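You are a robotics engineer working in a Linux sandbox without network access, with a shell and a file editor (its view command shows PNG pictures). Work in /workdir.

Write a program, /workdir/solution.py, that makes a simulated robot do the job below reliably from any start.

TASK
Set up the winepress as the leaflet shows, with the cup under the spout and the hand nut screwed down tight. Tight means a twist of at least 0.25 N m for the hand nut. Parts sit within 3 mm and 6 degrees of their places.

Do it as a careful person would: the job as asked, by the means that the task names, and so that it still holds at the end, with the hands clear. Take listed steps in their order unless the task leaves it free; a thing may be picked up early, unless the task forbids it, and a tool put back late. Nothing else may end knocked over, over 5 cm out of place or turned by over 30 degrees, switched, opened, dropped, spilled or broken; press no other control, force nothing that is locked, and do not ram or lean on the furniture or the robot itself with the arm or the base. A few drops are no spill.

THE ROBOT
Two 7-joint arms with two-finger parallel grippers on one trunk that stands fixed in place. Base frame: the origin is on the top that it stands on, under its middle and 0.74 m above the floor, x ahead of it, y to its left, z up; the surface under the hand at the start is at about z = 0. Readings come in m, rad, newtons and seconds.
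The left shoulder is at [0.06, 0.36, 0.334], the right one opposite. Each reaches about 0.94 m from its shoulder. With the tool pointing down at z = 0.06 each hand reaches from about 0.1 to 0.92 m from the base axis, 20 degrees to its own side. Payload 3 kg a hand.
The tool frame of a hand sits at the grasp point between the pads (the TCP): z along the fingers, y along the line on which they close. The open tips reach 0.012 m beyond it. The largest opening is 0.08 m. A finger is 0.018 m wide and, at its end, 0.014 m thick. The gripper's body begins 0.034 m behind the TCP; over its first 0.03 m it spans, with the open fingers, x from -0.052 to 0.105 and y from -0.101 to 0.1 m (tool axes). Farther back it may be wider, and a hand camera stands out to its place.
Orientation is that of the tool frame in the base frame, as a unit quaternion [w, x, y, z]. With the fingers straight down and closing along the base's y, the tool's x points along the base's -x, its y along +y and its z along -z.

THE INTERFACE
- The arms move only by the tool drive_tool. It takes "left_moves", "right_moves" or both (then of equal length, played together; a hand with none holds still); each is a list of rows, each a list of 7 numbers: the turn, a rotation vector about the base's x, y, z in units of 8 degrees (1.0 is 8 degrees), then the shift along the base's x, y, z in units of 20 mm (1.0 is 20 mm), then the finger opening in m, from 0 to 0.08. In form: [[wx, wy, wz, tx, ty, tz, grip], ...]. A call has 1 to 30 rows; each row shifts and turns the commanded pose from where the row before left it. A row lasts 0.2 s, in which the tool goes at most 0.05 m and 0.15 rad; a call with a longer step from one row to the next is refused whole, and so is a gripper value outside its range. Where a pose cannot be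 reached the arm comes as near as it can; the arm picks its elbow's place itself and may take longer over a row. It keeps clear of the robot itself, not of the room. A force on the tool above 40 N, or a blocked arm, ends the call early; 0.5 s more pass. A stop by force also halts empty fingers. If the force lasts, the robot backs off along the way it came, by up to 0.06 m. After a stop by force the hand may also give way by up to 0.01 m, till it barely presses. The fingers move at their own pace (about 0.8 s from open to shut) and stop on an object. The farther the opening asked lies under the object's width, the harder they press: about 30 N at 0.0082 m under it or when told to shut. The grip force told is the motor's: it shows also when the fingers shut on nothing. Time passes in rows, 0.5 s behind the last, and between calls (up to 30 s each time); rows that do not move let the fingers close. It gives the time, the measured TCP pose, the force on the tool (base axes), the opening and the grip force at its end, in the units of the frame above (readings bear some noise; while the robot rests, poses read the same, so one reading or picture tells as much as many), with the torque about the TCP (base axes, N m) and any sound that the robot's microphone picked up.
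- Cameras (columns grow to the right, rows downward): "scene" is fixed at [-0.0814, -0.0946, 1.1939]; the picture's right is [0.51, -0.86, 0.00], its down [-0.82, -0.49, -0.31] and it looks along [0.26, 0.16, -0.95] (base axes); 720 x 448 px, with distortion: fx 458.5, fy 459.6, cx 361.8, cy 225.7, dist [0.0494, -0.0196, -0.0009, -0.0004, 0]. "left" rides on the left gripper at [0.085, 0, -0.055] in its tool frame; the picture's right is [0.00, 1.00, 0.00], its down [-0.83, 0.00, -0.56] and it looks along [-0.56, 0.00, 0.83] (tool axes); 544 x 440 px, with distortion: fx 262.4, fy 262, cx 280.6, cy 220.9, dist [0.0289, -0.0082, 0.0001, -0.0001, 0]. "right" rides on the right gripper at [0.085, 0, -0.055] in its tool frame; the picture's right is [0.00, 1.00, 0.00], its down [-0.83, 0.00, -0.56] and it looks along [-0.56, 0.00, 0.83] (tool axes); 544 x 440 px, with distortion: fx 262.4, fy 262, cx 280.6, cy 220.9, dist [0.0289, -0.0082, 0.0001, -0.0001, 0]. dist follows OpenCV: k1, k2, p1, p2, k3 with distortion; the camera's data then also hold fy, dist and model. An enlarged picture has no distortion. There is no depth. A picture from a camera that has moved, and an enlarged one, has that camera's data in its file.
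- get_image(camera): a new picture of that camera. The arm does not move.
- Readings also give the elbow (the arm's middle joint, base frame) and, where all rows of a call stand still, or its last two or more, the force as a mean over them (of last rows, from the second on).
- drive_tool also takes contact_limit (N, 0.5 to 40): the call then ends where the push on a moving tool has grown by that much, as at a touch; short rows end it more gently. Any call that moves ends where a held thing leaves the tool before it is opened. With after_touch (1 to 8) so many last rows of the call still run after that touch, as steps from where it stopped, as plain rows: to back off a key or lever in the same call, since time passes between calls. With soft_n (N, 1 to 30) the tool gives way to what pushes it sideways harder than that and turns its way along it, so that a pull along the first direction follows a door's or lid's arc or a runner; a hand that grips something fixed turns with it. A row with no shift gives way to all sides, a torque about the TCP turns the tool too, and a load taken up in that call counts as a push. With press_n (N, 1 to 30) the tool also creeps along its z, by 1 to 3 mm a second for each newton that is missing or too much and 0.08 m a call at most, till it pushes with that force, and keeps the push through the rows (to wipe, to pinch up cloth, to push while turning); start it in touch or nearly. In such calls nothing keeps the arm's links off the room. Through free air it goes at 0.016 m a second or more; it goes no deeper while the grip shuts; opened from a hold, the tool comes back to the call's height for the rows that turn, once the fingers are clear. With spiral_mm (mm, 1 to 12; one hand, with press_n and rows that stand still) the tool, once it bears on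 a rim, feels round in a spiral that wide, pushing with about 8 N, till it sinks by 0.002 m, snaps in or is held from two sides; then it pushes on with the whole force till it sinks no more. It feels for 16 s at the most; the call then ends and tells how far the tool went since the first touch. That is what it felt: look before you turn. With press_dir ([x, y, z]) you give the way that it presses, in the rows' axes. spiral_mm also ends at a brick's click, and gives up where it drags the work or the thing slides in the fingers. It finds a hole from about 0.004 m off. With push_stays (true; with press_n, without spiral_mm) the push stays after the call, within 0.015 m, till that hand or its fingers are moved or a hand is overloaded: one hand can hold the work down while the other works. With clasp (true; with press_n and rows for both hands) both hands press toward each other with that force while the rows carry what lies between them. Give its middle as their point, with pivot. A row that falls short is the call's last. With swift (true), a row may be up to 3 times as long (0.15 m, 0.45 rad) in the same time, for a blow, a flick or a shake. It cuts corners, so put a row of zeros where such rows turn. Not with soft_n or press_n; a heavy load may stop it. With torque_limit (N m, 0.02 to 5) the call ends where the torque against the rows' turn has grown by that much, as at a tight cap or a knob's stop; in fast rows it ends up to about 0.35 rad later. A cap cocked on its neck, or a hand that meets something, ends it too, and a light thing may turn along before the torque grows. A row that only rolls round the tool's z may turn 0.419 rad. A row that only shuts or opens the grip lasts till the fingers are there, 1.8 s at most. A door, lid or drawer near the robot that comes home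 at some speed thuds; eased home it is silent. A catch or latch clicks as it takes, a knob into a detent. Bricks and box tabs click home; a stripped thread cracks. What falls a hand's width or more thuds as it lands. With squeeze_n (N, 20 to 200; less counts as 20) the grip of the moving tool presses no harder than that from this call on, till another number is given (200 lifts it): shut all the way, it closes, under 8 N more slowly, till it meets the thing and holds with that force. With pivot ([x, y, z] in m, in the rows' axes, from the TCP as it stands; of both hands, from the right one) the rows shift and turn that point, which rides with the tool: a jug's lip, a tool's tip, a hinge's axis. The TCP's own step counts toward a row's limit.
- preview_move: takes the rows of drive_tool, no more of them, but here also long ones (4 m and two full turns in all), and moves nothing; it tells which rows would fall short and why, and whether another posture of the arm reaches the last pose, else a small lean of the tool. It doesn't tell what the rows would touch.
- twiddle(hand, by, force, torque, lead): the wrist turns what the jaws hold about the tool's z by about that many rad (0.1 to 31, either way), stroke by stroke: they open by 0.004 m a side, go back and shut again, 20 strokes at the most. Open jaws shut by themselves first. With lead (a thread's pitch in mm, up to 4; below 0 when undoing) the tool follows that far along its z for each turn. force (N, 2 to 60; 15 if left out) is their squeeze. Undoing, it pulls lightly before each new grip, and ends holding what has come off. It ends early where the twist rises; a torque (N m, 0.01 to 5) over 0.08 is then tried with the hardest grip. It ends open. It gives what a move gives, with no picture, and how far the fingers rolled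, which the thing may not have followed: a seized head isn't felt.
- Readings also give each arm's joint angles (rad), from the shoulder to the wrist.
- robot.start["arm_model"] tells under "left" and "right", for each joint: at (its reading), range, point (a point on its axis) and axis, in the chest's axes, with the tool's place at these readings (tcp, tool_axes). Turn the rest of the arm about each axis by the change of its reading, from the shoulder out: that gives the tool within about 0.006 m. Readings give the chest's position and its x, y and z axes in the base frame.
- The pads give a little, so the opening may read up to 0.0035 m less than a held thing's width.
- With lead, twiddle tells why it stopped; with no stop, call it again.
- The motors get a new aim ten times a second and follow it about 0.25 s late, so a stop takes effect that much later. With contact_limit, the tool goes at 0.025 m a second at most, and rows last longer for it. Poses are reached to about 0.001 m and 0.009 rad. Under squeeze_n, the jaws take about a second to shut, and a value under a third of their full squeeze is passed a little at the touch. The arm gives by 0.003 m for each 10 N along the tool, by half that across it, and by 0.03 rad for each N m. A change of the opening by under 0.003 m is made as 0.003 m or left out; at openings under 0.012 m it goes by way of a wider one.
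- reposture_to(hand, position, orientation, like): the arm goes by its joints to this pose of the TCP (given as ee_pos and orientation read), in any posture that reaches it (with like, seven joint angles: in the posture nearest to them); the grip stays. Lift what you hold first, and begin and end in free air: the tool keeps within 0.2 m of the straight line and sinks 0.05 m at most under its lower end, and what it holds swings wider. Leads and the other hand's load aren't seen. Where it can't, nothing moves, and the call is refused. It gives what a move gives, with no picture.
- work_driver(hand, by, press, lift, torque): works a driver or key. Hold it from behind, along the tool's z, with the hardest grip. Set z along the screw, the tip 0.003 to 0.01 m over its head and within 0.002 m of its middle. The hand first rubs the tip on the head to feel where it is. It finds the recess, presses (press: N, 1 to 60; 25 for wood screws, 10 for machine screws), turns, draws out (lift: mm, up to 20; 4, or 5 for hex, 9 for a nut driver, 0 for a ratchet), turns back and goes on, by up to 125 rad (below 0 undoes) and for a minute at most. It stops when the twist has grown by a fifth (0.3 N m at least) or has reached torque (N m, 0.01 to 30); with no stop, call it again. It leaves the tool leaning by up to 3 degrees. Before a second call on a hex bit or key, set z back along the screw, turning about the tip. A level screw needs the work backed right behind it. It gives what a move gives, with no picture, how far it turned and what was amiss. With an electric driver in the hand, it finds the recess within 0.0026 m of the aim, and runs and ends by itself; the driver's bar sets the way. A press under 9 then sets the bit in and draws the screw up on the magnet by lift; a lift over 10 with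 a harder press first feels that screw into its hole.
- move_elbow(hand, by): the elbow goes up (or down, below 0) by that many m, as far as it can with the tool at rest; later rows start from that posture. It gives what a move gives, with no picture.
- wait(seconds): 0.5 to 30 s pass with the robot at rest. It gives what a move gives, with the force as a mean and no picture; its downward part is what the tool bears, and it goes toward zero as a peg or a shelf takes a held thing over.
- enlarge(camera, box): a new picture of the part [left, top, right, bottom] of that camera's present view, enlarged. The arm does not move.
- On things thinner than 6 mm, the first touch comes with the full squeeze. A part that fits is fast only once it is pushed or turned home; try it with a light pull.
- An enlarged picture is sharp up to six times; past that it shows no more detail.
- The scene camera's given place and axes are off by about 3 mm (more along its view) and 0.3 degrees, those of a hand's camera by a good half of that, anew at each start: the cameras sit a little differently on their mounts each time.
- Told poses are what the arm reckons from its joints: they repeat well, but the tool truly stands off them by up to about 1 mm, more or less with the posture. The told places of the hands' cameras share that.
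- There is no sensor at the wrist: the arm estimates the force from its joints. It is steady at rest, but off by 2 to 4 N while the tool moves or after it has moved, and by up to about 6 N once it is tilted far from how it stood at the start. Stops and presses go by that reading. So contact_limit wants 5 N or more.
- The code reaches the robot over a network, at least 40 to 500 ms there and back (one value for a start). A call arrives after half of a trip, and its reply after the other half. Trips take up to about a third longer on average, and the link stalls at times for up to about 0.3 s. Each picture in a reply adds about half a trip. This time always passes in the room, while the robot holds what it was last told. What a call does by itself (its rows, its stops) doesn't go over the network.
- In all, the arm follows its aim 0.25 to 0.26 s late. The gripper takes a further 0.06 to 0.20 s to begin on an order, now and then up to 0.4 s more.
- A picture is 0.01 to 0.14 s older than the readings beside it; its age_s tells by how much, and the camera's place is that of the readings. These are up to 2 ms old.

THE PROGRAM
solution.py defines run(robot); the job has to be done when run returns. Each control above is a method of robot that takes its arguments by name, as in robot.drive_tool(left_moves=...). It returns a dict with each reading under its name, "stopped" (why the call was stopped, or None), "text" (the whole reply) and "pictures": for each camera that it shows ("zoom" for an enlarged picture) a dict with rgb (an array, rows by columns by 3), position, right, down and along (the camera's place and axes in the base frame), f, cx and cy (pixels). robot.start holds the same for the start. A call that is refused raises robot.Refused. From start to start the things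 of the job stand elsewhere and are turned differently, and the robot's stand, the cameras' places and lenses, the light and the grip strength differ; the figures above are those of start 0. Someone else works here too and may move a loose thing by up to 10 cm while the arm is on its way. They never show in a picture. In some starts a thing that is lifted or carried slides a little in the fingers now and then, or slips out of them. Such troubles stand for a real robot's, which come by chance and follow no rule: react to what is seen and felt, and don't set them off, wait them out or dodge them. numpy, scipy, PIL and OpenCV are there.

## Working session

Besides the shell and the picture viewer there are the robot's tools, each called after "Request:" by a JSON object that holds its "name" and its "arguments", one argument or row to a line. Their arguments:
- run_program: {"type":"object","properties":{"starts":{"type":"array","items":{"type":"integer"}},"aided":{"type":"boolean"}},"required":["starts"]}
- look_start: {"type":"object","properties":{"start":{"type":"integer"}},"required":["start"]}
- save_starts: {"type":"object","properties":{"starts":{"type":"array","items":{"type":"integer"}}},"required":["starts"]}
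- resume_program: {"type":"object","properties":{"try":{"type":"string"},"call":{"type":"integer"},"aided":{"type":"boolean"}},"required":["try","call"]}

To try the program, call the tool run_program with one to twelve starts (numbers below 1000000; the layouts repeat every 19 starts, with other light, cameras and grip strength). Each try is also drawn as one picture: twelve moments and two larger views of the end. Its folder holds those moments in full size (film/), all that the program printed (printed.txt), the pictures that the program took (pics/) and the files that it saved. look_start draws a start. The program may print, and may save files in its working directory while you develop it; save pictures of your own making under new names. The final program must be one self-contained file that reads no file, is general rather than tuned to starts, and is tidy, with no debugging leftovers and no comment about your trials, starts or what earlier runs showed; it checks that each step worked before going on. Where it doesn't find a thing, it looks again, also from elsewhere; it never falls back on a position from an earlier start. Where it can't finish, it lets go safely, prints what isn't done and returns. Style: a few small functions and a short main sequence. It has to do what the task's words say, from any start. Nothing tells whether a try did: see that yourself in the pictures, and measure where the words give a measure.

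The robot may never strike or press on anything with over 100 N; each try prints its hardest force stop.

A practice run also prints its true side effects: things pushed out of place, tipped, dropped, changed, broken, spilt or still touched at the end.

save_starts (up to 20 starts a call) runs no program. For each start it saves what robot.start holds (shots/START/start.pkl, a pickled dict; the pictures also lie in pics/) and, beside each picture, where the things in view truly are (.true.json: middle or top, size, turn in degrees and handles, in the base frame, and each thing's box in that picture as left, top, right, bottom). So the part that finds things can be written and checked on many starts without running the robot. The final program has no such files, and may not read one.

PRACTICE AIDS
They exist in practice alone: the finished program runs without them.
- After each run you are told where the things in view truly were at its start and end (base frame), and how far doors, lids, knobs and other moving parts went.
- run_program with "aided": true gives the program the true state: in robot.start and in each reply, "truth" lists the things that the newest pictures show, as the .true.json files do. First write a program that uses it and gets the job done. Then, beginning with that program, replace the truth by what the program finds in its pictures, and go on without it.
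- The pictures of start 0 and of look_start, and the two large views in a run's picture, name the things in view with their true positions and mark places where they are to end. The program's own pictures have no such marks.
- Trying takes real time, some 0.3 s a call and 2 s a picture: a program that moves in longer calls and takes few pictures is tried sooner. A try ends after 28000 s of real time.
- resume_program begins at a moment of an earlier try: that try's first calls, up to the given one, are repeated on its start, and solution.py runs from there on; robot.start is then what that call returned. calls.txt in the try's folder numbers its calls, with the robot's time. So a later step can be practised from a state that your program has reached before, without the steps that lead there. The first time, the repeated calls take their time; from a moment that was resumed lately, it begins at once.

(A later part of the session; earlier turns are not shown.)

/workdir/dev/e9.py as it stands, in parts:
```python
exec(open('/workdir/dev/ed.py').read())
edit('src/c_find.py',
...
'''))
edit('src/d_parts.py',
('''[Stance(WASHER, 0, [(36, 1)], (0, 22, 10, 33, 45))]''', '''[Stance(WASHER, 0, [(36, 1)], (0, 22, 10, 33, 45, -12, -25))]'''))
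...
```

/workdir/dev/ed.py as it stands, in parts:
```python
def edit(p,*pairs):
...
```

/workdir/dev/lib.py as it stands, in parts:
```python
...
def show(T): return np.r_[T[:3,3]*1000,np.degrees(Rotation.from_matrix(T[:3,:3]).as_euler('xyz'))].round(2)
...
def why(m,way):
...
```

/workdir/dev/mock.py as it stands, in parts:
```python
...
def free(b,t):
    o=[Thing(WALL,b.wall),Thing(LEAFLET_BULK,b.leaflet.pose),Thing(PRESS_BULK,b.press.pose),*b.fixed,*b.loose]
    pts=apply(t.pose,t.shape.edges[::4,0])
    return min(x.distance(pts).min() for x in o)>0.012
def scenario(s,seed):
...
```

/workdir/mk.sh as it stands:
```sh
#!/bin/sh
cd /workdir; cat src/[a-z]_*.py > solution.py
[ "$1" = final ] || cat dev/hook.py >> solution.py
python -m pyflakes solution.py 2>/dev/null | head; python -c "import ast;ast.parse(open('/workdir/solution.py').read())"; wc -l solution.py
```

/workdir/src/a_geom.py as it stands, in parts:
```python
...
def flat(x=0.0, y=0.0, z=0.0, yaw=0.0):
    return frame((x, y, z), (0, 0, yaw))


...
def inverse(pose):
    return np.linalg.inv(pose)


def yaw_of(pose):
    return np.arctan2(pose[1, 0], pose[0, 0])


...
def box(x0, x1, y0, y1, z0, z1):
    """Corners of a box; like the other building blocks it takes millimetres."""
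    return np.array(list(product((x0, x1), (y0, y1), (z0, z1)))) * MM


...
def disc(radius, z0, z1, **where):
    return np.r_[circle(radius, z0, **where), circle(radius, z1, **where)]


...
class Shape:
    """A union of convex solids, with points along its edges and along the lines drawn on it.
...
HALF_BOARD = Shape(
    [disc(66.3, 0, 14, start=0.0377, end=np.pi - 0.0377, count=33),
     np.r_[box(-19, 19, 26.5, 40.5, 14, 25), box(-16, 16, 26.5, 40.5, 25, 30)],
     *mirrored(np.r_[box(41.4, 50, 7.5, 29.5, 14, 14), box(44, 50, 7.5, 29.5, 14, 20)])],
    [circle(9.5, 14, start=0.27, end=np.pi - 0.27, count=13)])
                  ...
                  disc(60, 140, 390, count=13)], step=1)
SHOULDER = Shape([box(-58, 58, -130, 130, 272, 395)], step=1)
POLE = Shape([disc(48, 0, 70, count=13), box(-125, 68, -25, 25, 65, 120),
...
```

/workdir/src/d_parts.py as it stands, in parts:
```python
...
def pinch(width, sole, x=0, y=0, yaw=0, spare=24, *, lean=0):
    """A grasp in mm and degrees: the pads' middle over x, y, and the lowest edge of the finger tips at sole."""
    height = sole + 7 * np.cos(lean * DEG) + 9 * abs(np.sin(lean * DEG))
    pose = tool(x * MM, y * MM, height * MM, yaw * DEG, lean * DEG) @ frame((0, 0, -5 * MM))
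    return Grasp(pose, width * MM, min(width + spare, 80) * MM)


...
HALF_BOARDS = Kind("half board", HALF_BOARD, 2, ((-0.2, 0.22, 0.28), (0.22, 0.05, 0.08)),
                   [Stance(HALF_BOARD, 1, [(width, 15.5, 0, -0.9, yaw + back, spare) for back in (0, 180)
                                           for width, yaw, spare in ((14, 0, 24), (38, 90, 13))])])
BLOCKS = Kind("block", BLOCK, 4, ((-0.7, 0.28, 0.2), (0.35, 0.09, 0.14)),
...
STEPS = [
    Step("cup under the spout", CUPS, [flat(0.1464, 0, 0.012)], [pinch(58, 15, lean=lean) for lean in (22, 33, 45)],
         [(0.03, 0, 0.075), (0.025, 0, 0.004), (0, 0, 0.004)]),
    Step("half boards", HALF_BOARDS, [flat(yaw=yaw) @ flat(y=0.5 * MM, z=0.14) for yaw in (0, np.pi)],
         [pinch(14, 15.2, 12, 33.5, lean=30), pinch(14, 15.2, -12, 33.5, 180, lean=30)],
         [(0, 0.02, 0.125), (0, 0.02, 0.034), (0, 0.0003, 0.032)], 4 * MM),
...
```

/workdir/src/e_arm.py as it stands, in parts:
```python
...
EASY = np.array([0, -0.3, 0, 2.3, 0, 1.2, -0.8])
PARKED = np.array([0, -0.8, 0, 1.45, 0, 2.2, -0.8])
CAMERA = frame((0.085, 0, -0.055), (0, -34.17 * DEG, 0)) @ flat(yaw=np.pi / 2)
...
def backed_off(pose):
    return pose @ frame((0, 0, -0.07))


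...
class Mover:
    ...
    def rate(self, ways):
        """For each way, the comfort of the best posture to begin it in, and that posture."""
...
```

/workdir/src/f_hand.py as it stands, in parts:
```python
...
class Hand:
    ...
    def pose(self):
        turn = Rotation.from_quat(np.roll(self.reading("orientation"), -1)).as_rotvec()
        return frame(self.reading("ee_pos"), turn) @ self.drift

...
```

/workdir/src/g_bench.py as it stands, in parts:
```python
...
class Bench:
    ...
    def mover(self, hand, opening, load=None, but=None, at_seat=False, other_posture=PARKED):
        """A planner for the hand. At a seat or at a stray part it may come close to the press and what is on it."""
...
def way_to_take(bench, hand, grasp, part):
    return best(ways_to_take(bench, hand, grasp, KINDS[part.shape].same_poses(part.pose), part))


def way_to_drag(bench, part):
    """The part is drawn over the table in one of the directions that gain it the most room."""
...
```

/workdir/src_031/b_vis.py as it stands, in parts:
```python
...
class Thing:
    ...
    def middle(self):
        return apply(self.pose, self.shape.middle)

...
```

```bash
cd /workdir && for d in runs/*_start12 runs/*_start107 runs/*_start126; do echo "== $d"; cat $d/printed.txt 2>/dev/null | cut -c1-200 | head -20; done; cat dev/hook.py; cat dev/l.sh
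```

```text
== runs/016_start12
half boards: out of reach
half boards: out of reach
half boards: out of reach
half boards: out of reach
half boards: out of reach
half boards: out of reach
half boards: out of reach
half boards: out of reach
half boards: out of reach
half boards: out of reach
half boards: out of reach
half boards: out of reach
half boards: out of reach
half boards: out of reach
half boards: out of reach
half boards: out of reach
half boards: out of reach
half boards: out of reach
half boards: out of reach
half boards: out of reach
== runs/017_start12
half boards: the half board is no longer where it was
hand nut: reposture_to was refused: it found no way there; nothing moved
hand nut: reposture_to was refused: it found no way there; nothing moved
hand nut: reposture_to was refused: it found no way there; nothing moved
hand nut: reposture_to was refused: it found no way there; nothing moved
hand nut: reposture_to was refused: it found no way there; nothing moved
== runs/020_start12
flipped cup
upright cup 0.4329199009116809
flip: the hand nut slipped out of the left hand
flip: the hand nut is no longer where it was
failed hand nut flip: too many tries
== runs/037_start12
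== runs/022_start107
half boards: no free route for the right arm
hand nut: reposture_to was refused: it found no way there; nothing moved
hand nut: reposture_to was refused: it found no way there; nothing moved
hand nut: reposture_to was refused: it found no way there; nothing moved
hand nut: reposture_to was refused: it found no way there; nothing moved
== runs/031_start126
half boards: the right hand stopped 45 mm short
half boards: no free route for the right arm
half boards: the right hand stopped 37 mm short
half boards: reposture_to was refused: it found no way there; nothing moved
half boards: the half board is no longer where it was
lower blocks: the block slipped in the left hand and fell
pressure plate: the pressure plate slipped in the left hand and fell
hand nut: reposture_to was refused: it found no way there; nothing moved
hand nut: reposture_to was refused: it found no way there; nothing moved
hand nut: reposture_to was refused: it found no way there; nothing moved
hand nut: reposture_to was refused: it found no way there; nothing moved
== runs/032_start126
half boards: no free route for the right arm
half boards: the right hand stopped 45 mm short
half boards: the right hand stopped 39 mm short
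lower blocks: the block slipped in the left hand and fell
hand nut: reposture_to was refused: it found no way there; nothing moved
hand nut: reposture_to was refused: it found no way there; nothing moved
hand nut: reposture_to was refused: it found no way there; nothing moved
hand nut: reposture_to was refused: it found no way there; nothing moved
hand nut: the hand nut slipped in the left hand and fell
== runs/033_start126
['every row is in reach', 'pictures', 'stopped', 'text'] 'every row is in reach' None
['pictures', 'right hand would fall short', 'stopped', 'text'] "right hand would fall short: row 1 (row 1: the arm would meet the robot's body; short by 0.047 m and 0.0 rad; no clear posture reaches t
['every row is in reach', 'pictures', 'stopped', 'text'] 'every row is in reach' None


# ---- dev hook
import pickle, sys, time, traceback
np.set_printoptions(precision=2, suppress=True, linewidth=200)
_NAMES = {id(v): k for k, v in list(globals().items()) if isinstance(v, Shape)}
_TN = {'HALF_BOARD': 'half board', 'BLOCK': 'notched block', 'PLATE': 'pressure plate', 'WASHER': 'thick washer', 'NUT': 'hand nut', 'CUP': 'enamel cup', 'LEAFLET': 'leaflet'}
_S = dict(n=0, t=0, fits=[], log=open('log.txt', 'w'), truth=[], depth=0, bench=None)
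def _log(*a):
    print(f"{_S['n']:4d} {_S['t']:6.1f}", ' ' * _S['depth'], *a, file=_S['log'], flush=True)
def _show(T): return np.r_[T[:3, 3] * 1000, np.degrees(Rotation.from_matrix(T[:3, :3]).as_euler('xyz'))].round(1)
def _th(t): return (_NAMES[id(t.shape)], t.pose, t.score)
def _vs(t):
    n = _TN.get(_NAMES[id(t.shape)]); c = [x for x in _S['truth'] if x['name'] == n]
    if not c: return ''
    m = apply(t.pose, np.array([0, 0.0345, 0.015])) if t.shape is HALF_BOARD else t.middle
    x = min(c, key=lambda x: np.linalg.norm(m - x['centre']))
    return f"truth-est {((x['centre'] - m) * 1000).round(1)} yaw {x['yaw']} tilt {x['tilt']}"
_call = Hand.call
def _call2(self, control, **a):
    try: r = _call(self, control, **a)
    except Trouble as e:
        if 'slipped' in str(e):
            _S['n'] += 2; _S['t'] = self.readings['t']; _log('SLIP', control, _show(self.pose), e)
        else: _log('REFUSED', self.name[0], control, e, 'from', self.posture, 'like', np.array(a.get('like', [])), 'load', bool(self.load))
        raise
    _S['n'] += 1; _S['t'] = self.readings['t']
    if 'truth' in self.readings and control == 'enlarge':
        t = self.readings['truth']; _S['truth'] = t['things'] if isinstance(t, dict) else t
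    if control == 'enlarge':
        self.readings['pictures']['zoom']['n'] = _S['n']
    elif control not in ('wait', 'preview_move'):
        rows = a.get(self.name + '_moves')
        what = f"{(np.sum(rows, 0)[3:6] * 20).round(1)} g{rows[0][6] * 1000:.0f}" if rows else ''
        if 'like' in a: what = 'dq%.2f' % np.abs(self.posture - a['like']).max()
        extra = [l[:200] for l in self.readings['text'].split('\n') if not l.startswith(('stops so far', 'left_', 'right_', 'chest', 't:', 'left joints', 'right joints', 'stopped in row')) and l]
        _log('.', self.name[0], control, what, _show(self.pose), 'w%.1f' % (self.reading('grip_width') * 1000), 'F', self.reading('contact_force'), 'q', self.posture, ('STOP ' + r[:90]) if r else '', *extra)
    return r
Hand.call = _call2
_fit = fit
def fit(picture, thing, slack, others=(), reach=2 * MM):
    r = _fit(picture, thing, slack, others, reach)
    who = sys._getframe(1).f_code.co_name
    k = 1
    while who in ('refit', 'locate', '<genexpr>', 'clearest', '<listcomp>', '<lambda>'):
        k += 1; who = sys._getframe(k).f_code.co_name
    if who not in ('candidates', 'find_leaflet', 'find_press'):
        _S['fits'].append(dict(who=who, n=picture.data.get('n'), pose=picture.pose, blockers=[_th(t) for t in picture.blockers], thing=_th(thing), others=[_th(t) for t in others], slack=slack, reach=reach, result=_th(r), truth=_S['truth']))
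        _log('fit', who, _NAMES[id(r.shape)], '%.2f' % r.score, _show(r.pose), 'moved', ((r.middle - thing.middle) * 1000).round(1), _vs(r) if who != 'look_at_load' else '')
    return r
def _wrap(name, after=None):
    f = globals()[name]
    def g(*a, **k):
        if not after: _log('>', name, *[x.name for x in a if hasattr(x, 'name')], *[f'{x.hand.name} {x.comfort:.2f}' for x in a if isinstance(x, Choice) and x])
        _S['depth'] += 1
        try: r = f(*a, **k)
        except Trouble as e:
            _log('!', name, e); raise
        finally: _S['depth'] -= 1
        if after: after(r, *a)
        return r
    globals()[name] = g
for _n in ('pick', 'place', 'fetch', 'set_down', 'shift_part', 'drag', 'recover', 'do_step', 'tighten', 'scan', 'take_off', 'inspect', 'check_cup', 'is_filled'): _wrap(_n)
_wrap('look_at_load', lambda r, b, h: _log('load', _show(h.load.pose), _vs(h.held)))
_wrap('calibrate', lambda r, b: _log('press', _show(b.press.pose), *[_show(h.mount) for h in b.hands]))
_wrap('get_bearings', lambda r, b: _log('wall', _show(b.wall), 'press', _show(b.press.pose), '%.2f' % b.press.score, 'leaflet', _show(b.leaflet.pose), '%.2f' % b.leaflet.score))
_run = run
def run(robot):
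    for h in HANDS:
        if h not in robot.start.setdefault('pictures', {}):
            robot.start['pictures'][h] = robot.get_image(camera=h)['pictures'][h]; _S['n'] += 1
    try: _run(robot)
    except Exception: _log(traceback.format_exc()); raise
    finally: pickle.dump(_S['fits'], open('fits.pkl', 'wb'))
#!/bin/sh
# usage: l.sh 013_1 from to
r=${1%_*}; s=${1#*_}
grep -v -e reposture -e sightings /workdir/runs/${r}_start$s/log.txt | awk -v a=${2:-0} -v b=${3:-99999} '$1>=a && $1<=b' | sed -e 's/  */ /g' -e 's/\[ /[/g' -e 's/drive_tool //' -e 's/ q \[[^]]*\]//' -e 's/stopped in row .* hand): the force on the tool changed.*/touch/' -e 's/look_at_//' | cut -d' ' -f1,2,4- | sed 's/^ //' | cut -c1-${4:-170}
```

```bash
cd /workdir && grep -n -B3 -A3 REFUSED runs/032_start126/log.txt | cut -c1-260 | head -70
```

```text
579- 370  608.2    > pick right 1.77
580- 371  611.9     . l reposture_to  [194.4 401.9 795.9 167.7  11.8 150.1] w62.9 F [ 0.6 -0.5 -0.1] q [-0.31 -0.81  0.    1.46  0.01  2.2  -0.81] 
581- 372  615.1     . r reposture_to  [ 598.3  -76.7  609.8 -171.9    1.9  -75.4] w25.3 F [-0.1 -1.4  0.5] q [ 0.47  0.18  0.01  1.15 -0.    1.67 -1.34] 
582: 372  615.1     REFUSED reposture_to reposture_to was refused: it found no way there; nothing moved
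583- 372  615.1     ! pick reposture_to was refused: it found no way there; nothing moved
584- 372  615.1    ! fetch reposture_to was refused: it found no way there; nothing moved
585- 372  615.1   > recover
586- 372  615.1   > fetch hand nut
587- 372  615.1    > pick right 1.65
588: 372  615.1     REFUSED reposture_to reposture_to was refused: it found no way there; nothing moved
589- 372  615.1     ! pick reposture_to was refused: it found no way there; nothing moved
590- 372  615.1    ! fetch reposture_to was refused: it found no way there; nothing moved
591- 372  615.1   > recover
592- 372  615.1   > fetch hand nut
593- 372  615.1    > pick right 1.53
594: 372  615.1     REFUSED reposture_to reposture_to was refused: it found no way there; nothing moved
595- 372  615.1     ! pick reposture_to was refused: it found no way there; nothing moved
596- 372  615.1    ! fetch reposture_to was refused: it found no way there; nothing moved
597- 372  615.1   > recover
598- 372  615.1   > fetch hand nut
599- 372  615.1    > pick right 1.40
600: 372  615.1     REFUSED reposture_to reposture_to was refused: it found no way there; nothing moved
601- 372  615.1     ! pick reposture_to was refused: it found no way there; nothing moved
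602- 372  615.1    ! fetch reposture_to was refused: it found no way there; nothing moved
603- 372  615.1   > recover
```

```bash
cd /workdir && grep -n "do_step half" -A75 runs/032_start126/log.txt | grep -v " fit " | cut -c1-230 | head -70
```

```text
103:  74  115.6  > do_step half boards
104-  74  115.6   > fetch half boards
105-  74  115.6    > pick left 1.74
106-  75  118.8     . l drive_tool [0. 0. 0.] g38 [ 378.1  -44.6   91.7 -179.8  -43.9   69.7] w37.9 F [ 0.8 -0.8 -0.1] q [ 0.92  0.58  0.18  1.93 -0.65  1.31 -0.43] 
107-  76  120.7     . l reposture_to  [ 377.   -44.4  450.3 -179.7  -43.8   69.5] w37.9 F [-0.4  0.8  0.9] q [ 0.92  0.17  0.24  1.59 -0.57  1.94 -0.81] 
108-  77  122.6     . l reposture_to  [ 483.8  222.6  226.2 -170.6  -26.7  153.1] w37.9 F [-2.  -0.2 -0.5] q [ 0.32  0.12 -0.04  2.16  0.08  1.35 -0.19] 
109-  78  124.5     . l reposture_to  [ 356.3  504.4   90.3 -179.9  -30.   -83.6] w37.9 F [-1.3  0.3 -0.6] q [-0.28  0.07 -0.31  2.73  0.74  0.75  0.43] 
112-  81  128.1     . l drive_tool [ -2.4 -12.9 -21.9] g38 [ 356.   492.2   69.6 -179.8  -30.   -83.7] w37.9 F [-1.6 -0.5  0.1] q [-0.27  0.13 -0.28  2.74  0.84  0.71  0.36] 
113-  82  130.9     . l drive_tool [  2.4 -22.9 -39.5] g38 [358.5 469.3  30.6 179.8 -30.2 -83.5] w37.9 F [ 0.4 -0.3  0.2] q [-0.25  0.27 -0.2   2.71  1.04  0.64  0.24] 
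114-  83  132.2     . l drive_tool [0. 0. 0.] g0 [358.7 469.4  30.  179.8 -30.1 -83.6] w13.4 F [ 0.   0.4 -1.2] q [-0.25  0.27 -0.2   2.71  1.04  0.64  0.24] 
115-  84  135.7     . l drive_tool [-0.3 -0.1 60.1] g0 [358.  468.7  90.2 179.8 -30.2 -83.5] w13.4 F [-0.2 -1.  -0.2] q [-0.24  0.03 -0.26  2.79  0.8   0.71  0.46] 
119-  85  135.7     load [  -2.5   33.5   34.8 -179.7  -30.3   -0.6] 
120-  85  135.7   > place half boards left 1.26
121-  86  139.1    . l reposture_to  [ 390.2  268.1  329.8 -168.6  -23.   172.4] w13.4 F [-1.5  0.2 -3.2] q [ 0.19 -0.38 -0.04  2.44  0.2   1.48  0.01] 
122-  87  140.8    . l reposture_to  [ 341.8  134.4  296.6 -179.9  -30.3   89.2] w13.4 F [-0.4 -1.4 -0.4] q [ 0.65 -0.29  0.19  2.46 -0.3   1.38 -0.64] 
126-  89  142.0    load [  -2.4   33.7   34.6 -179.8  -30.4   -0.9] 
127-  90  147.2    . l drive_tool [ -2.1  -0.3 -91.9] g0 [ 341.8  135.1  205.2 -179.7  -30.7   89. ] w13.4 F [ 0.9 -2.5  0.1] q [ 0.64 -0.13  0.2   2.56 -0.36  1.15 -0.53] 
131-  91  147.2    load [  -2.4   33.8   34.5 -179.9  -30.4   -1. ] 
132-  92  149.3    . l drive_tool [19.7 -0.2 -1.8] g0 [ 361.2  135.4  202.8 -179.9  -30.1   88.9] w13.4 F [ 0.2 -1.9  0.6] q [ 0.61 -0.1   0.19  2.52 -0.38  1.13 -0.55] 
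136-  93  149.3    load [ -2.4  33.8  34.5 180.  -30.4  -0.9] 
138-  95  151.3    . l drive_tool [ 0.9 -0.2 -0.6] g0 [ 362.4  134.8  202.9 -179.6  -30.6   88.9] w13.4 F [-0.2 -0.2  0.1] q [ 0.61 -0.09  0.19  2.52 -0.39  1.14 -0.55] 
142-  96  151.3    load [ -2.4  33.8  34.5 180.  -30.4  -0.9] 
144-  98  154.3    . l drive_tool [  0.1   0.2 -34. ] g0 [ 362.3  134.7  169.9 -179.6  -30.    88.6] w13.4 F [-1.3  0.5  4.3] q [ 0.61 -0.02  0.19  2.54 -0.42  1.05 -0.51] 
145-  99  155.7    . l drive_tool [0. 0. 0.] g17 [ 362.6  134.6  169.5 -179.5  -30.    88.5] w17.5 F [-1.4 -2.6  4.8] q [ 0.61 -0.02  0.19  2.54 -0.42  1.05 -0.52] 
146- 100  159.5    . l drive_tool [ -0.3 -35.   60.6] g17 [ 361.5  100.4  229.3 -179.4  -29.9   88.4] w17.5 F [-0.3 -1.2 -0.6] q [ 0.64 -0.07  0.22  2.42 -0.34  1.23 -0.55] 
149- 102  159.5   > fetch half boards
150- 102  159.5    > shift_part
151- 102  159.5     > pick right 1.15
152- 103  166.6      . l reposture_to  [195.  402.1 795.9 167.7  11.6 150. ] w17.5 F [1.1 0.2 0.3] q [-0.33 -0.8   0.    1.45  0.01  2.2  -0.82] 
153- 104  168.6      . r drive_tool [0. 0. 0.] g38 [ 194.5 -401.3  795.7 -168.1   11.6 -150.2] w38.1 F [ 1.6 -0.4  1.1] q [-0.31 -0.8   0.    1.45  0.01  2.2  -0.81] 
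154- 104  168.6      ! pick no free route for the right arm
155- 104  168.6     ! shift_part no free route for the right arm
156- 104  168.6    ! fetch no free route for the right arm
157- 104  168.6   > recover
158- 104  168.6   > fetch half boards
159- 104  168.6    > shift_part
160- 104  168.6     > pick right 1.03
161- 105  174.5      . r reposture_to  [ 520.9  -93.5  550.6 -177.3    2.5 -168. ] w38.1 F [0.3 0.8 1.8] q [ 0.1  -0.08  0.42  1.6  -0.02  1.59  0.31] 
162- 106  177.7      . r reposture_to  [ 213.   270.5  200.4 -180.   -21.9  172.8] w38.1 F [ 1.   1.5 -2.1] q [ 0.59  0.63  0.77  1.75 -0.06  0.98  1.43] 
163- 107  178.8      . r reposture_to  [213.8 271.   95.4 180.  -21.9 172.9] w38.1 F [ 4.4  0.8 -0.2] q [ 0.67  0.8   0.67  1.76 -0.12  0.81  1.41] 
165- 110  183.8      . r drive_tool [-13.2  -0.1 -24.5] g38 [ 200.   271.    71.8 -180.   -21.8  172.9] w38.1 F [ 3.8 -0.6 -0.6] q [ 0.25  1.5   1.34  1.69 -1.16  1.18  1.93] 
166- 111  184.7      . r drive_tool [-16.5   1.9 -41.9] g38 [ 200.   271.    71.7 -180.   -21.8  172.9] w38.1 F [ 3.8 -0.4 -0.7] q [ 0.25  1.5   1.34  1.69 -1.16  1.18  1.93]  right hand out of reach, approached as far as the arm 
167- 111  184.7      ! pick the right hand stopped 45 mm short
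168- 111  184.7     ! shift_part the right hand stopped 45 mm short
169- 111  184.7    ! fetch the right hand stopped 45 mm short
170- 111  184.7   > recover
171- 112  186.0    . r drive_tool [0.  0.  0.1] g38 [ 199.9  270.9   71.5 -179.8  -21.9  173.2] w38.1 F [ 1.1 -0.3  0.8] q [ 0.26  1.49  1.33  1.68 -1.14  1.17  1.92] 
172- 113  188.1    . r drive_tool [13.6  0.1 24.6] g38 [ 213.4  271.2   96.4 -180.   -21.9  172.7] w38.1 F [ 0.1 -0.3  1.1] q [ 0.25  1.4   1.31  1.68 -1.04  1.15  1.89] 
173- 114  191.0   . r reposture_to  [ 213.8  271.   449.7 -180.   -21.9  172.6] w38.1 F [ 1.2 -0.1 -0.1] q [ 0.33  0.78  1.41  1.32 -0.39  1.57  1.75] 
174- 115  193.6   . r reposture_to  [ 466.9  -55.5  585.3 -165.4   -1.1 -169. ] w38.1 F [2.2 1.  1.9] q [-0.    0.01  0.75  1.39 -0.23  1.89  0.5 ] 
175- 116  196.2   . r reposture_to  [ 194.9 -401.1  795.3 -167.6   11.6 -149.9] w38.1 F [ 0.9  0.2 -0.1] q [-0.31 -0.81  0.    1.46  0.01  2.2  -0.81] 
176- 117  198.9   . l reposture_to  [214.6 249.5 406.5 180.  -33.9 140.3] w17.5 F [-0.6 -0.4  0.2] q [ 0.62 -0.77  0.02  2.53 -0.02  1.97 -0.06] 
177- 118  200.1   > scan left
```

```bash
cd /workdir && sed -n 570,640p runs/032_start126/log.txt | grep -v " fit " | cut -c1-230; grep -n "NUT" runs/032_start126/log.txt | head -5 | cut -c1-200; grep -c REFUSED runs/03[1-5]*/log.txt 2>/dev/null | grep -v ":0"; grep -h "refused" runs/031*/printed.txt runs/028*/printed.txt | sort | uniq -c
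```

```text
 365  596.6      load [-10.8   0.3  16.5 179.9  45.2 179.8] 
 366  599.6      . l drive_tool [ -1.8   0.1 -40.1] g0 [ 293.6  399.9   40.  -179.7  -45.2  179.7] w50.8 F [-1.   1.4 -2.4] q [-0.15  0.3   0.03  2.67 -0.11  0.96 -0.02] 
 367  601.6      . l drive_tool [  0.4  -0.2 -22.7] g0 [ 294.5  399.9   19.3  179.6  -45.3 -179.9] w50.8 F [-0.9  0.6  1.5] q [-0.15  0.38  0.03  2.65 -0.13  0.91 -0.  ] STOP stopped in row 4 (left hand): the force on the tool cha
 368  602.9      . l drive_tool [-0.5 -0.2 -2. ] g0 [ 294.5  399.9   19.3  179.6  -45.2 -179.9] w50.8 F [-2.   0.7  5.4] q [-0.15  0.38  0.03  2.65 -0.13  0.91 -0.  ] 
 369  604.4      . l drive_tool [0. 0. 0.] g63 [ 294.5  399.9   19.3  179.6  -45.3 -179.9] w62.9 F [-0.9  0.3  0.9] q [-0.15  0.38  0.03  2.65 -0.13  0.91 -0.  ] 
 370  608.2      . l drive_tool [49.7 -0.4 49.3] g63 [ 343.7  399.4   66.4  179.5  -45.3 -179.8] w62.9 F [-2.3 -1.1 -2.9] q [-0.14  0.29  0.04  2.53 -0.1   1.11 -0.02] 
 370  608.2   > fetch hand nut
 370  608.2    > pick right 1.77
 371  611.9     . l reposture_to  [194.4 401.9 795.9 167.7  11.8 150.1] w62.9 F [ 0.6 -0.5 -0.1] q [-0.31 -0.81  0.    1.46  0.01  2.2  -0.81] 
 372  615.1     . r reposture_to  [ 598.3  -76.7  609.8 -171.9    1.9  -75.4] w25.3 F [-0.1 -1.4  0.5] q [ 0.47  0.18  0.01  1.15 -0.    1.67 -1.34] 
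 372  615.1     REFUSED reposture_to reposture_to was refused: it found no way there; nothing moved
 372  615.1     ! pick reposture_to was refused: it found no way there; nothing moved
 372  615.1    ! fetch reposture_to was refused: it found no way there; nothing moved
 372  615.1   > recover
 372  615.1   > fetch hand nut
 372  615.1    > pick right 1.65
 372  615.1     REFUSED reposture_to reposture_to was refused: it found no way there; nothing moved
 372  615.1     ! pick reposture_to was refused: it found no way there; nothing moved
 372  615.1    ! fetch reposture_to was refused: it found no way there; nothing moved
 372  615.1   > recover
 372  615.1   > fetch hand nut
 372  615.1    > pick right 1.53
 372  615.1     REFUSED reposture_to reposture_to was refused: it found no way there; nothing moved
 372  615.1     ! pick reposture_to was refused: it found no way there; nothing moved
 372  615.1    ! fetch reposture_to was refused: it found no way there; nothing moved
 372  615.1   > recover
 372  615.1   > fetch hand nut
 372  615.1    > pick right 1.40
 372  615.1     REFUSED reposture_to reposture_to was refused: it found no way there; nothing moved
 372  615.1     ! pick reposture_to was refused: it found no way there; nothing moved
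 372  615.1    ! fetch reposture_to was refused: it found no way there; nothing moved
 372  615.1   > recover
 372  615.1   > fetch hand nut
 372  615.1    > pick left 1.07
 373  620.5     . r reposture_to  [ 196.1 -401.9  796.2 -167.8   11.7 -149.9] w25.3 F [1.5 0.2 1.3] q [-0.31 -0.8   0.    1.45  0.01  2.2  -0.81] 
 374  622.5     . l reposture_to  [464.8 458.7 456.8 178.9  -3.5 167.6] w62.9 F [ 1.  -1.7  1.1] q [-0.24 -0.42  0.01  2.18 -0.04  1.44 -0.43] 
 375  624.6     . l reposture_to  [ 317.6  399.6   84.3  180.   -21.9 -179.9] w62.9 F [ 0.1 -2.  -1.2] q [-0.21 -0.05  0.08  2.9  -0.07  0.67 -0.07] 
 376  625.7     . l drive_tool [0. 0. 0.] g74 [ 317.7  399.6   84.3 -179.9  -21.9  180. ] w74.0 F [ 0.1 -2.  -1.1] q [-0.21 -0.05  0.08  2.9  -0.07  0.67 -0.07] 
 379  629.3     . l drive_tool [ -9.7   0.8 -23.8] g74 [ 310.5  401.1   60.6 -179.9  -22.  -180. ] w74.0 F [-0.7  0.1  0. ] q [-0.22  0.04  0.07  2.92 -0.1   0.57 -0.05] 
 380  632.1     . l drive_tool [-17.5  -0.3 -41.4] g74 [ 292.9  401.2   19.3  179.6  -22.1 -179.8] w74.0 F [-1.1 -0.3  0.8] q [-0.21  0.2   0.03  2.93 -0.2   0.4   0.02] 
 381  633.9     . l drive_tool [0. 0. 0.] g0 [ 293.1  401.3   19.3  179.7  -22.1 -179.8] w50.3 F [-1.  -0.3  1. ] q [-0.21  0.2   0.03  2.93 -0.2   0.4   0.02] 
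 382  637.3     . l drive_tool [-0.1 -0.5 59.9] g0 [ 292.5  400.3   79.4 -179.9  -21.8  179.9] w50.3 F [-1.9 -1.8 -2.7] q [-0.21 -0.09  0.06  2.98 -0.08  0.63 -0.07] 
 383  637.3     load [ -5.3   0.1  19.2 179.9  22.1 180. ] 
 383  637.3   > place hand nut left 1.88
 385  642.4    SLIP reposture_to [354.2 373.2 149.6 178.7 -21.7 175.5] the hand nut slipped in the left hand and fell
 385  642.4    ! place the hand nut slipped in the left hand and fell
 385  642.4   > recover
 386  644.6   . l reposture_to  [ 392.5  372.9  406.6 -179.9  -33.6  179.7] w0.0 F [-0.6 -1.  -1.7] q [-0.05 -0.31  0.02  2.17 -0.01  1.86 -0.04] 
 387  645.8   > scan left
 389  645.8   > fetch hand nut
 389  645.8    > pick left 1.37
 390  649.8     . l reposture_to  [ 452.5  340.   233.4 -167.6  -27.3 -155.9] w0.0 F [-0.7 -0.7 -1.2] q [-0.08 -0.11 -0.02  2.44  0.37  1.22  0.17] 
 391  651.5     . l reposture_to  [ 421.5  403.8   87.4 -174.7  -19.9 -109.4] w0.0 F [-0.8  0.5  0.9] q [ 0.03  0.09 -0.21  2.72  0.75  0.56  0.39] 
 392  653.0     . l drive_tool [0. 0. 0.] g74 [ 421.7  403.9   87.3 -174.7  -19.8 -109.4] w73.8 F [-1.4  0.7  0.8] q [ 0.04  0.09 -0.21  2.72  0.75  0.55  0.39] 
 395  656.6     . l drive_tool [ -4.2  -9.8 -24.6] g74 [ 419.3  395.4   63.6 -174.4  -20.2 -110. ] w73.8 F [ 0.3 -1.7  1.1] q [ 0.04  0.17 -0.17  2.71  0.88  0.51  0.29] 
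 396  659.4     . l drive_tool [ -1.2 -16.5 -42.2] g74 [ 418.1  378.8   20.5 -174.6  -20.  -109.6] w73.8 F [-1.4 -1.2  0.7] q [ 0.03  0.33 -0.08  2.65  1.09  0.43  0.14] 
 397  661.2     . l drive_tool [0. 0. 0.] g0 [ 418.   378.8   20.4 -174.7  -19.9 -109.5] w50.5 F [-1.3 -1.5  1.1] q [ 0.03  0.33 -0.08  2.65  1.09  0.43  0.14] 
40:  41   65.8   fit book NUT 0.96 [143.2 498.3  -0.   -0.   -0.    8.3] moved [ 0.6  0.4 -0. ] 
41:  41   65.8   fit book NUT 0.53 [ 139.9  501.5   24.  -180.    -0.     8.3] moved [-0.6 -0.   0. ] 
558: 357  581.6      fit straddle NUT 0.95 [140.5 498.2  -0.3  -0.    0.   68.2] moved [ 0.9 -0.2 -0.2] 
563: 362  592.1       fit look_at_load NUT 0.98 [ -10.8   16.5   -0.3  -90.     0.2 -134.9] moved [-0.  -0.  -0.3] 
564: 362  592.1       fit look_at_load NUT 0.97 [ -10.8   16.5   -0.3  -89.9    0.2 -134.9] moved [-0.  -0.   1.7] 
runs/032_start126/log.txt:4
runs/034_start139/log.txt:1
runs/034_start141/log.txt:1
runs/035_start1/log.txt:8
runs/035_start3/log.txt:9
runs/035_start4/log.txt:1
runs/035_start5/log.txt:1
runs/035_start6/log.txt:1
runs/035_start7/log.txt:4
      1 half boards: reposture_to was refused: it found no way there; nothing moved
      4 hand nut: reposture_to was refused: it found no way there; nothing moved
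      1 upper blocks: reposture_to was refused: it found no way there; nothing moved
```

```bash
cd /workdir && export OMP_NUM_THREADS=1 OPENBLAS_NUM_THREADS=1 && cat dev/ed.py && cp -r src src_037 && python - <<'E'
exec(open('/workdir/dev/ed.py').read())
edit('src/a_geom.py',('SHOULDER = Shape([box(-58, 58, -130, 130, 272, 395)], step=1)','SHOULDER = Shape([disc(62, -130, 130, count=13)[:, (0, 2, 1)] + (0, 0, 0.334)], step=1)'))
edit('src/d_parts.py',('''                                           for width, yaw, spare in ((14, 0, 24), (38, 90, 13))])])''','''                                           for width, yaw, spare in ((14, 0, 24), (38, 90, 13))],
                           askew=[(22, 15, x, -15.9, yaw) for x in (-47, 47) for yaw in (0, 180)])])'''))
E
cat > dev/t64.py <<'E'
import sys; sys.argv=sys.argv[:1]
exec(open('/workdir/dev/mock.py').read())
b=scenario(12,0); part=min((p for p in b.loose if p.shape is HALF_BOARD),key=lambda p:p.middle[0])
for h in b.hands:
  for i,g in enumerate(HALF_BOARDS.stances[0].grasps+STEPS[1].grasps):
    c=way_to_take(b,h,g,part)
    if c: print(h.name,i,show(c.way[1]).round(),'%.2f'%c.comfort,c.posture)
for h in b.hands:
  for i,g in enumerate(HALF_BOARDS.stances[0].drags):
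    at=part.pose@g.pose; m=b.mover(h,g.gape,but=part)
    cf,q=m.rate([[backed_off(at),at]])
    if np.isfinite(cf[0]): print(h.name,i,show(at).round(),cf,q[0])
c=way_to_drag(b,part); print(c.comfort,c and [show(w) for w in c.way],c.posture)
E
python dev/t64.py
```

```text
def edit(p,*pairs):
    s=open(p).read()
    for a,b in pairs:
        if isinstance(a,tuple):
            i=s.index(a[0]); j=s.index(a[1],i) if a[1] else len(s); s=s[:i]+b+s[j:]
        else:
            assert a in s,(p,a); s=s.replace(a,b)
    open(p,'w').write(s)
right 6 [ 183.  274.   30. -180.  -22.  173.] 0.95 [ 0.6585  0.8065  0.6821  1.763  -0.1406  0.8066  1.4202]
-inf Choice(comfort=np.float64(-inf), hand=<__main__.Hand object at 0x7f0d9a018ec0>, posture=array([0., 0., 0., 0., 0., 0., 0.]), way=[array([[ 0.9925, -0.1219, -0.    ,  0.2296],
       [-0.1219, -0.9925,  0.    ,  0.2832],
       [-0.    ,  0.    , -1.    ,  0.097 ],
       [ 0.    ,  0.    ,  0.    ,  1.    ]]), array([[ 0.9925, -0.1219, -0.    ,  0.2296],
       [-0.1219, -0.9925,  0.    ,  0.2832],
       [-0.    ,  0.    , -1.    ,  0.027 ],
       [ 0.    ,  0.    ,  0.    ,  1.    ]]), array([[ 0.9925, -0.1219, -0.    ,  0.2596],
       [-0.1219, -0.9925,  0.    ,  0.2312],
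       [-0.    ,  0.    , -1.    ,  0.028 ],
       [ 0.    ,  0.    ,  0.    ,  1.    ]]), array([[ 0.9925, -0.1219, -0.    ,  0.2596],
       [-0.1219, -0.9925,  0.    ,  0.2312],
       [-0.    ,  0.    , -1.    ,  0.088 ],
       [ 0.    ,  0.    ,  0.    ,  1.    ]])], pose=array([[-0.9925, -0.1219,  0.    ,  0.1852],
       [ 0.1219, -0.9925,  0.    ,  0.3072],
       [ 0.    ,  0.    ,  1.    ,  0.    ],
       [ 0.    ,  0.    ,  0.    ,  1.    ]]), grasp=Grasp(pose=array([[-1.    ,  0.    ,  0.    , -0.047 ],
       [ 0.    ,  1.    ,  0.    ,  0.0185],
       [-0.    ,  0.    , -1.    ,  0.027 ],
       [ 0.    ,  0.    ,  0.    ,  1.    ]]), width=0.022, gape=0.046)) [0. 0. 0. 0. 0. 0. 0.]
```

```bash
cd /workdir && export OMP_NUM_THREADS=1 OPENBLAS_NUM_THREADS=1 && cat > dev/t65.py <<'E'
import sys; sys.argv=sys.argv[:1]
exec(open('/workdir/dev/mock.py').read())
b=scenario(12,0); part=min((p for p in b.loose if p.shape is HALF_BOARD),key=lambda p:p.middle[0])
for h in b.hands:
 for x,y,w,yaws in ((-47,-15.9,22,(0,180)),(-47,-15.9,7,(90,270))):
  for yaw in yaws:
   for lean in (-20,-10,0,10,20,30):
    g=pinch(w,15,x,y,yaw,lean=lean); g.pose=inverse(HALF_BOARDS.stances[0].pose)@g.pose
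    at=part.pose@g.pose; m=b.mover(h,g.gape,but=part)
    cf,q=m.rate([[backed_off(at),at]])
    print(h.name[0],w,yaw,lean,cf.round(2),why(m,[backed_off(at),at]) if h.name=='right' or np.isfinite(cf[0]) else '')
E
python dev/t65.py | grep -v "^l.*inf"
```

```text
r 22 0 -20 [-inf] miss0 q2:0.89 PRESS_BULK:-7@20 | miss0 q2:0.68 PRESS_BULK:-7@20 | miss0 q2:0.76 SHOULDER:-26@42
r 22 0 -10 [-inf] miss0 q2:0.92 SHOULDER:-17@43 | miss0 q2:0.73 PRESS_BULK:-1@20 | miss0 q2:0.77 SHOULDER:-46@43
r 22 0 0 [-inf] miss0 q2:0.93 SHOULDER:-45@44 | miss0 q2:0.77 SHOULDER:-12@44 | miss0 q2:0.77 SHOULDER:-63@44
r 22 0 10 [-inf] miss0 q2:0.93 SHOULDER:-37@44 | miss0 q2:0.79 SHOULDER:-17@44 | miss0 q2:0.75 SHOULDER:-72@44
r 22 0 20 [-inf] miss0 q2:0.93 SHOULDER:-33@35 | miss0 q2:0.80 SHOULDER:-33@35 | miss0 q2:0.72 SHOULDER:-47@44
r 22 0 30 [-inf] miss0 q2:0.91 SHOULDER:-52@45 | miss0 q2:0.80 SHOULDER:-47@35 | miss0 q1:0.64 POLE:-56@39
r 22 180 -20 [-inf] miss0 q7:0.36 SHOULDER:-40@44 | miss0 q7:0.24 SHOULDER:-33@35 | miss0 q7:0.71 SHOULDER:-47@44
r 22 180 -10 [-inf] miss0 q7:0.40 SHOULDER:-37@44 | miss0 q7:0.30 SHOULDER:-31@44 | miss0 q2:0.75 SHOULDER:-72@44
r 22 180 0 [-inf] miss0 q7:0.64 SHOULDER:-45@44 | miss0 q7:0.34 SHOULDER:-24@44 | miss0 q2:0.77 SHOULDER:-63@44
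r 22 180 10 [1.2] miss0 q7:0.86 SHOULDER:-17@43 | miss0 q7:0.38 PRESS_BULK:3@45 | miss0 q2:0.77 SHOULDER:-46@43
r 22 180 20 [1.14] miss0 q2:0.89 PRESS_BULK:3@35 | miss0 q7:0.54 PRESS_BULK:-2@45 | miss0 q2:0.76 SHOULDER:-26@42
r 22 180 30 [-inf] miss0 q2:0.85 PRESS_BULK:-14@22 | miss0 q2:0.62 PRESS_BULK:-20@45 | miss0 q2:0.73 PRESS_BULK:-14@22
r 7 90 -20 [-inf] miss0 q7:0.40 SHOULDER:-38@43 | miss0 q2:0.60 SHOULDER:-16@44 | miss0 q7:0.30 SHOULDER:-48@43
r 7 90 -10 [-inf] miss0 q7:0.40 SHOULDER:-40@44 | miss0 q2:0.69 SHOULDER:-16@44 | miss0 q7:0.31 SHOULDER:-45@44
r 7 90 0 [-inf] miss0 q7:0.40 SHOULDER:-43@44 | miss0 q2:0.77 SHOULDER:-12@44 | miss0 q7:0.33 SHOULDER:-47@44
r 7 90 10 [-inf] miss0 q7:0.40 SHOULDER:-8@44 | miss0 q2:0.83 PRESS_BULK:-9@45 | miss0 q7:0.37 SHOULDER:-11@44
r 7 90 20 [-inf] miss0 q7:0.40 PRESS_BULK:-2@17 | miss0 q6:0.81 PRESS_BULK:-15@45 | miss0 q7:0.40 PRESS_BULK:-2@17
r 7 90 30 [-inf] miss0 q6:0.39 PRESS_BULK:-7@17 | miss0 q6:0.45 PRESS_BULK:-30@45 | miss0 q7:0.39 PRESS_BULK:-7@17
r 7 270 -20 [-inf] miss0 q6:0.66 PRESS_BULK:-6@1 | miss0 q6:0.81 PRESS_BULK:-15@45 | miss0 q6:0.88 SHOULDER:-41@44
r 7 270 -10 [-inf] miss0 q6:0.93 SHOULDER:-15@44 | miss0 q2:0.83 PRESS_BULK:-9@45 | miss0 q2:0.83 SHOULDER:-62@44
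r 7 270 0 [-inf] miss0 q2:0.93 SHOULDER:-45@44 | miss0 q2:0.77 SHOULDER:-12@44 | miss0 q2:0.77 SHOULDER:-63@44
r 7 270 10 [-inf] miss0 q2:0.86 SHOULDER:-40@44 | miss0 q2:0.69 SHOULDER:-16@44 | miss0 q2:0.69 SHOULDER:-75@43
r 7 270 20 [-inf] miss0 q2:0.75 SHOULDER:-38@43 | miss0 q2:0.60 SHOULDER:-17@44 | miss0 q2:0.59 SHOULDER:-70@43
r 7 270 30 [-inf] noIK | noIK | noIK
```

```bash
cd /workdir && export OMP_NUM_THREADS=1 OPENBLAS_NUM_THREADS=1 && cat > dev/t65.py <<'E'
import sys; sys.argv=sys.argv[:1]
exec(open('/workdir/dev/mock.py').read())
b=scenario(12,0); part=min((p for p in b.loose if p.shape is HALF_BOARD),key=lambda p:p.middle[0])
h=b.hands[1]
for q1 in (0,0.3,0.5,0.7,0.9):
 PARKED[0]=q1; print('q1',q1)
 for i,g in enumerate(HALF_BOARDS.stances[0].grasps+STEPS[1].grasps):
    c=way_to_take(b,h,g,part)
    if c: print('  ',h.name,i,show(c.way[1]).round(),'%.2f'%c.comfort,c.posture)
 for x,y,w,yaws in ((-47,-15.9,22,(0,180)),):
  for yaw in yaws:
   for lean in (-20,-10,0,10,20,30):
    g=pinch(w,15,x,y,yaw,lean=lean); g.pose=inverse(HALF_BOARDS.stances[0].pose)@g.pose
    at=part.pose@g.pose; m=b.mover(h,g.gape,but=part)
    cf,q=m.rate([[backed_off(at),at]])
    if np.isfinite(cf[0]): print('     lug',w,yaw,lean,cf.round(2),q[0])
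E
python dev/t65.py
```

```text
q1 0
   right 6 [ 183.  274.   30. -180.  -22.  173.] 0.95 [ 0.6585  0.8065  0.6821  1.763  -0.1406  0.8066  1.4202]
     lug 22 180 10 [1.2] [ 0.6992  0.8113  0.648   1.6965 -0.3887  0.8335  1.5881]
     lug 22 180 20 [1.14] [1.1998 0.7195 0.0062 1.6349 0.425  0.9202 1.0446]
q1 0.3
   right 0 [181. 274.  28. 180.   0.  -7.] 1.16 [ 0.5984  0.8839  0.8956  1.7835 -0.8616  0.9196 -1.136 ]
   right 6 [ 183.  274.   30. -180.  -22.  173.] 1.05 [ 1.2629  0.6614 -0.0006  1.7437  0.5003  0.876   1.0338]
   right 24 [182. 274.  29. 180.  12.  -7.] 1.34 [ 0.7251  0.758   0.6544  1.8001 -0.3287  0.7705 -1.5311]
   right 28 [183. 274.  30. 180.  25.  -7.] 1.06 [ 1.2474  0.6763 -0.0041  1.7227  0.5523  0.9161 -2.1548]
     lug 22 0 0 [1.4] [ 0.772   0.7786  0.6162  1.7218 -0.5814  0.8318 -1.3635]
     lug 22 0 10 [1.64] [ 0.6733  0.8777  0.8258  1.7044 -0.9804  0.9979 -1.0859]
     lug 22 180 10 [1.83] [1.2548 0.6781 0.008  1.7048 0.2319 0.8051 1.2185]
     lug 22 180 20 [1.14] [1.1998 0.7195 0.0062 1.6349 0.425  0.9202 1.0446]
q1 0.5
   right 0 [181. 274.  28. 180.   0.  -7.] 1.22 [ 0.8196  0.7254  0.6158  1.8121 -0.5704  0.7889 -1.2882]
   right 6 [ 183.  274.   30. -180.  -22.  173.] 1.05 [ 1.2629  0.6614 -0.0006  1.7437  0.5003  0.876   1.0338]
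   right 24 [182. 274.  29. 180.  12.  -7.] 1.36 [ 1.3156  0.6246  0.0057  1.8019  0.2976  0.7647 -1.9195]
   right 28 [183. 274.  30. 180.  25.  -7.] 1.06 [ 1.2474  0.6763 -0.0041  1.7227  0.5523  0.9161 -2.1548]
     lug 22 0 0 [1.52] [ 1.3128  0.6575 -0.0001  1.7497  0.0001  0.7344 -1.7067]
     lug 22 0 10 [1.86] [ 0.8507  0.761   0.5894  1.7255 -0.7687  0.8808 -1.1798]
     lug 22 180 10 [1.83] [1.2548 0.6781 0.008  1.7048 0.2319 0.8051 1.2185]
     lug 22 180 20 [1.14] [1.1998 0.7195 0.0062 1.6349 0.425  0.9202 1.0446]
q1 0.7
   right 0 [181. 274.  28. 180.   0.  -7.] 1.28 [ 1.3819  0.6069 -0.0001  1.8395  0.0001  0.6952 -1.6376]
   right 6 [ 183.  274.   30. -180.  -22.  173.] 1.05 [ 1.2629  0.6614 -0.0006  1.7437  0.5003  0.876   1.0338]
   right 24 [182. 274.  29. 180.  12.  -7.] 1.97 [ 1.3156  0.6246  0.0057  1.8019  0.2976  0.7647 -1.9195]
   right 28 [183. 274.  30. 180.  25.  -7.] 1.06 [ 1.2474  0.6763 -0.0041  1.7227  0.5523  0.9161 -2.1548]
     lug 22 0 0 [1.52] [ 1.3128  0.6575 -0.0001  1.7497  0.0001  0.7344 -1.7067]
     lug 22 0 10 [1.97] [ 1.3719  0.6509 -0.0127  1.7657 -0.2518  0.7257 -1.4686]
     lug 22 180 10 [1.83] [1.2548 0.6781 0.008  1.7048 0.2319 0.8051 1.2185]
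     lug 22 180 20 [1.14] [1.1998 0.7195 0.0062 1.6349 0.425  0.9202 1.0446]
q1 0.9
   right 0 [181. 274.  28. 180.   0.  -7.] 1.33 [ 1.3819  0.6069 -0.0001  1.8395  0.0001  0.6952 -1.6376]
   right 6 [ 183.  274.   30. -180.  -22.  173.] 1.05 [ 1.2629  0.6614 -0.0006  1.7437  0.5003  0.876   1.0338]
   right 24 [182. 274.  29. 180.  12.  -7.] 1.97 [ 1.3156  0.6246  0.0057  1.8019  0.2976  0.7647 -1.9195]
   right 28 [183. 274.  30. 180.  25.  -7.] 1.06 [ 1.2474  0.6763 -0.0041  1.7227  0.5523  0.9161 -2.1548]
     lug 22 0 0 [1.52] [ 1.3128  0.6575 -0.0001  1.7497  0.0001  0.7344 -1.7067]
     lug 22 0 10 [1.97] [ 1.3719  0.6509 -0.0127  1.7657 -0.2518  0.7257 -1.4686]
     lug 22 180 10 [1.83] [1.2548 0.6781 0.008  1.7048 0.2319 0.8051 1.2185]
     lug 22 180 20 [1.14] [1.1998 0.7195 0.0062 1.6349 0.425  0.9202 1.0446]
```

```bash
cd /workdir && export OMP_NUM_THREADS=1 OPENBLAS_NUM_THREADS=1 && python - <<'E'
exec(open('/workdir/dev/ed.py').read())
edit('src/e_arm.py',('PARKED = np.array([0, -0.8','PARKED = np.array([0.7, -0.8'))
E
cat > dev/t66.py <<'E'
import sys; sys.argv=sys.argv[:1]
exec(open('/workdir/dev/mock.py').read())
rng=np.random.default_rng(1); n=bad=saved=0
for s in range(19):
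    b=scenario(s,0)
    for part in [p for p in b.loose if p.shape is HALF_BOARD]:
        b.loose.remove(part)
        for k in range(4):
            for _ in range(100):
                a=rng.uniform(0,7)
                t=Thing(HALF_BOARD,flat(*(part.pose[:2,3]+rng.uniform(0.04,0.1)*np.array([np.cos(a),np.sin(a)])),0,yaw_of(part.pose)+rng.normal()*0.5))
                if free(b,t): break
            else: continue
            b.loose.append(t); n+=1
            ok=any(way_to_take(b,h,g,t) for g in STEPS[1].grasps+HALF_BOARDS.stances[0].grasps for h in b.hands)
            if not ok:
                bad+=1; d=way_to_drag(b,t); saved+=bool(d); print(s,show(t.pose)[[0,1,5]].round(),'drag %.2f'%d.comfort,flush=True)
            b.loose.remove(t)
        b.loose.append(part)
print(n,bad,saved)
E
timeout 550 python dev/t66.py
```

```text
152 0 0
```

```bash
cd /workdir && export OMP_NUM_THREADS=1 OPENBLAS_NUM_THREADS=1 && cp src_037/d_parts.py src/d_parts.py && diff -r src src_037; (python dev/mock.py "range(0,19,2)" "[0]" > my/mock_a.txt 2>&1 & python dev/mock.py "range(1,19,2)" "[0]" > my/mock_b.txt 2>&1; wait); cat my/mock_a.txt my/mock_b.txt
```

```text
diff -r src/a_geom.py src_037/a_geom.py
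196c196
< SHOULDER = Shape([disc(62, -130, 130, count=13)[:, (0, 2, 1)] + (0, 0, 0.334)], step=1)
---
> SHOULDER = Shape([box(-58, 58, -130, 130, 272, 395)], step=1)
diff -r src/e_arm.py src_037/e_arm.py
6c6
< PARKED = np.array([0.7, -0.8, 0, 1.45, 0, 2.2, -0.8])
---
> PARKED = np.array([0, -0.8, 0, 1.45, 0, 2.2, -0.8])
0 0 ok  downs 0 calls 192 t20 
2 0 ok  downs 0 calls 188 t21 
4 0 ok  downs 1 calls 208 t22 
6 0 ok  downs 1 calls 210 t28 
8 0 ok  downs 1 calls 203 t24 
10 0 ok  downs 2 calls 218 t31 
12 0 ok  downs 1 calls 208 t29 
14 0 ok  downs 0 calls 190 t18 
16 0 ok  downs 1 calls 203 t22 
18 0 ok  downs 0 calls 183 t17 
1 0 ok  downs 0 calls 197 t19 
3 0 ok  downs 1 calls 208 t21 
5 0 ok  downs 0 calls 184 t18 
7 0 ok  downs 1 calls 211 t22 
9 0 ok  downs 0 calls 186 t17 
11 0 ok  downs 0 calls 193 t18 
13 0 ok  downs 1 calls 209 t25 
15 0 ok  downs 0 calls 186 t18 
17 0 ok  downs 0 calls 188 t18 
```

```bash
cd /workdir && ./mk.sh
```

```text
1774 solution.py
```

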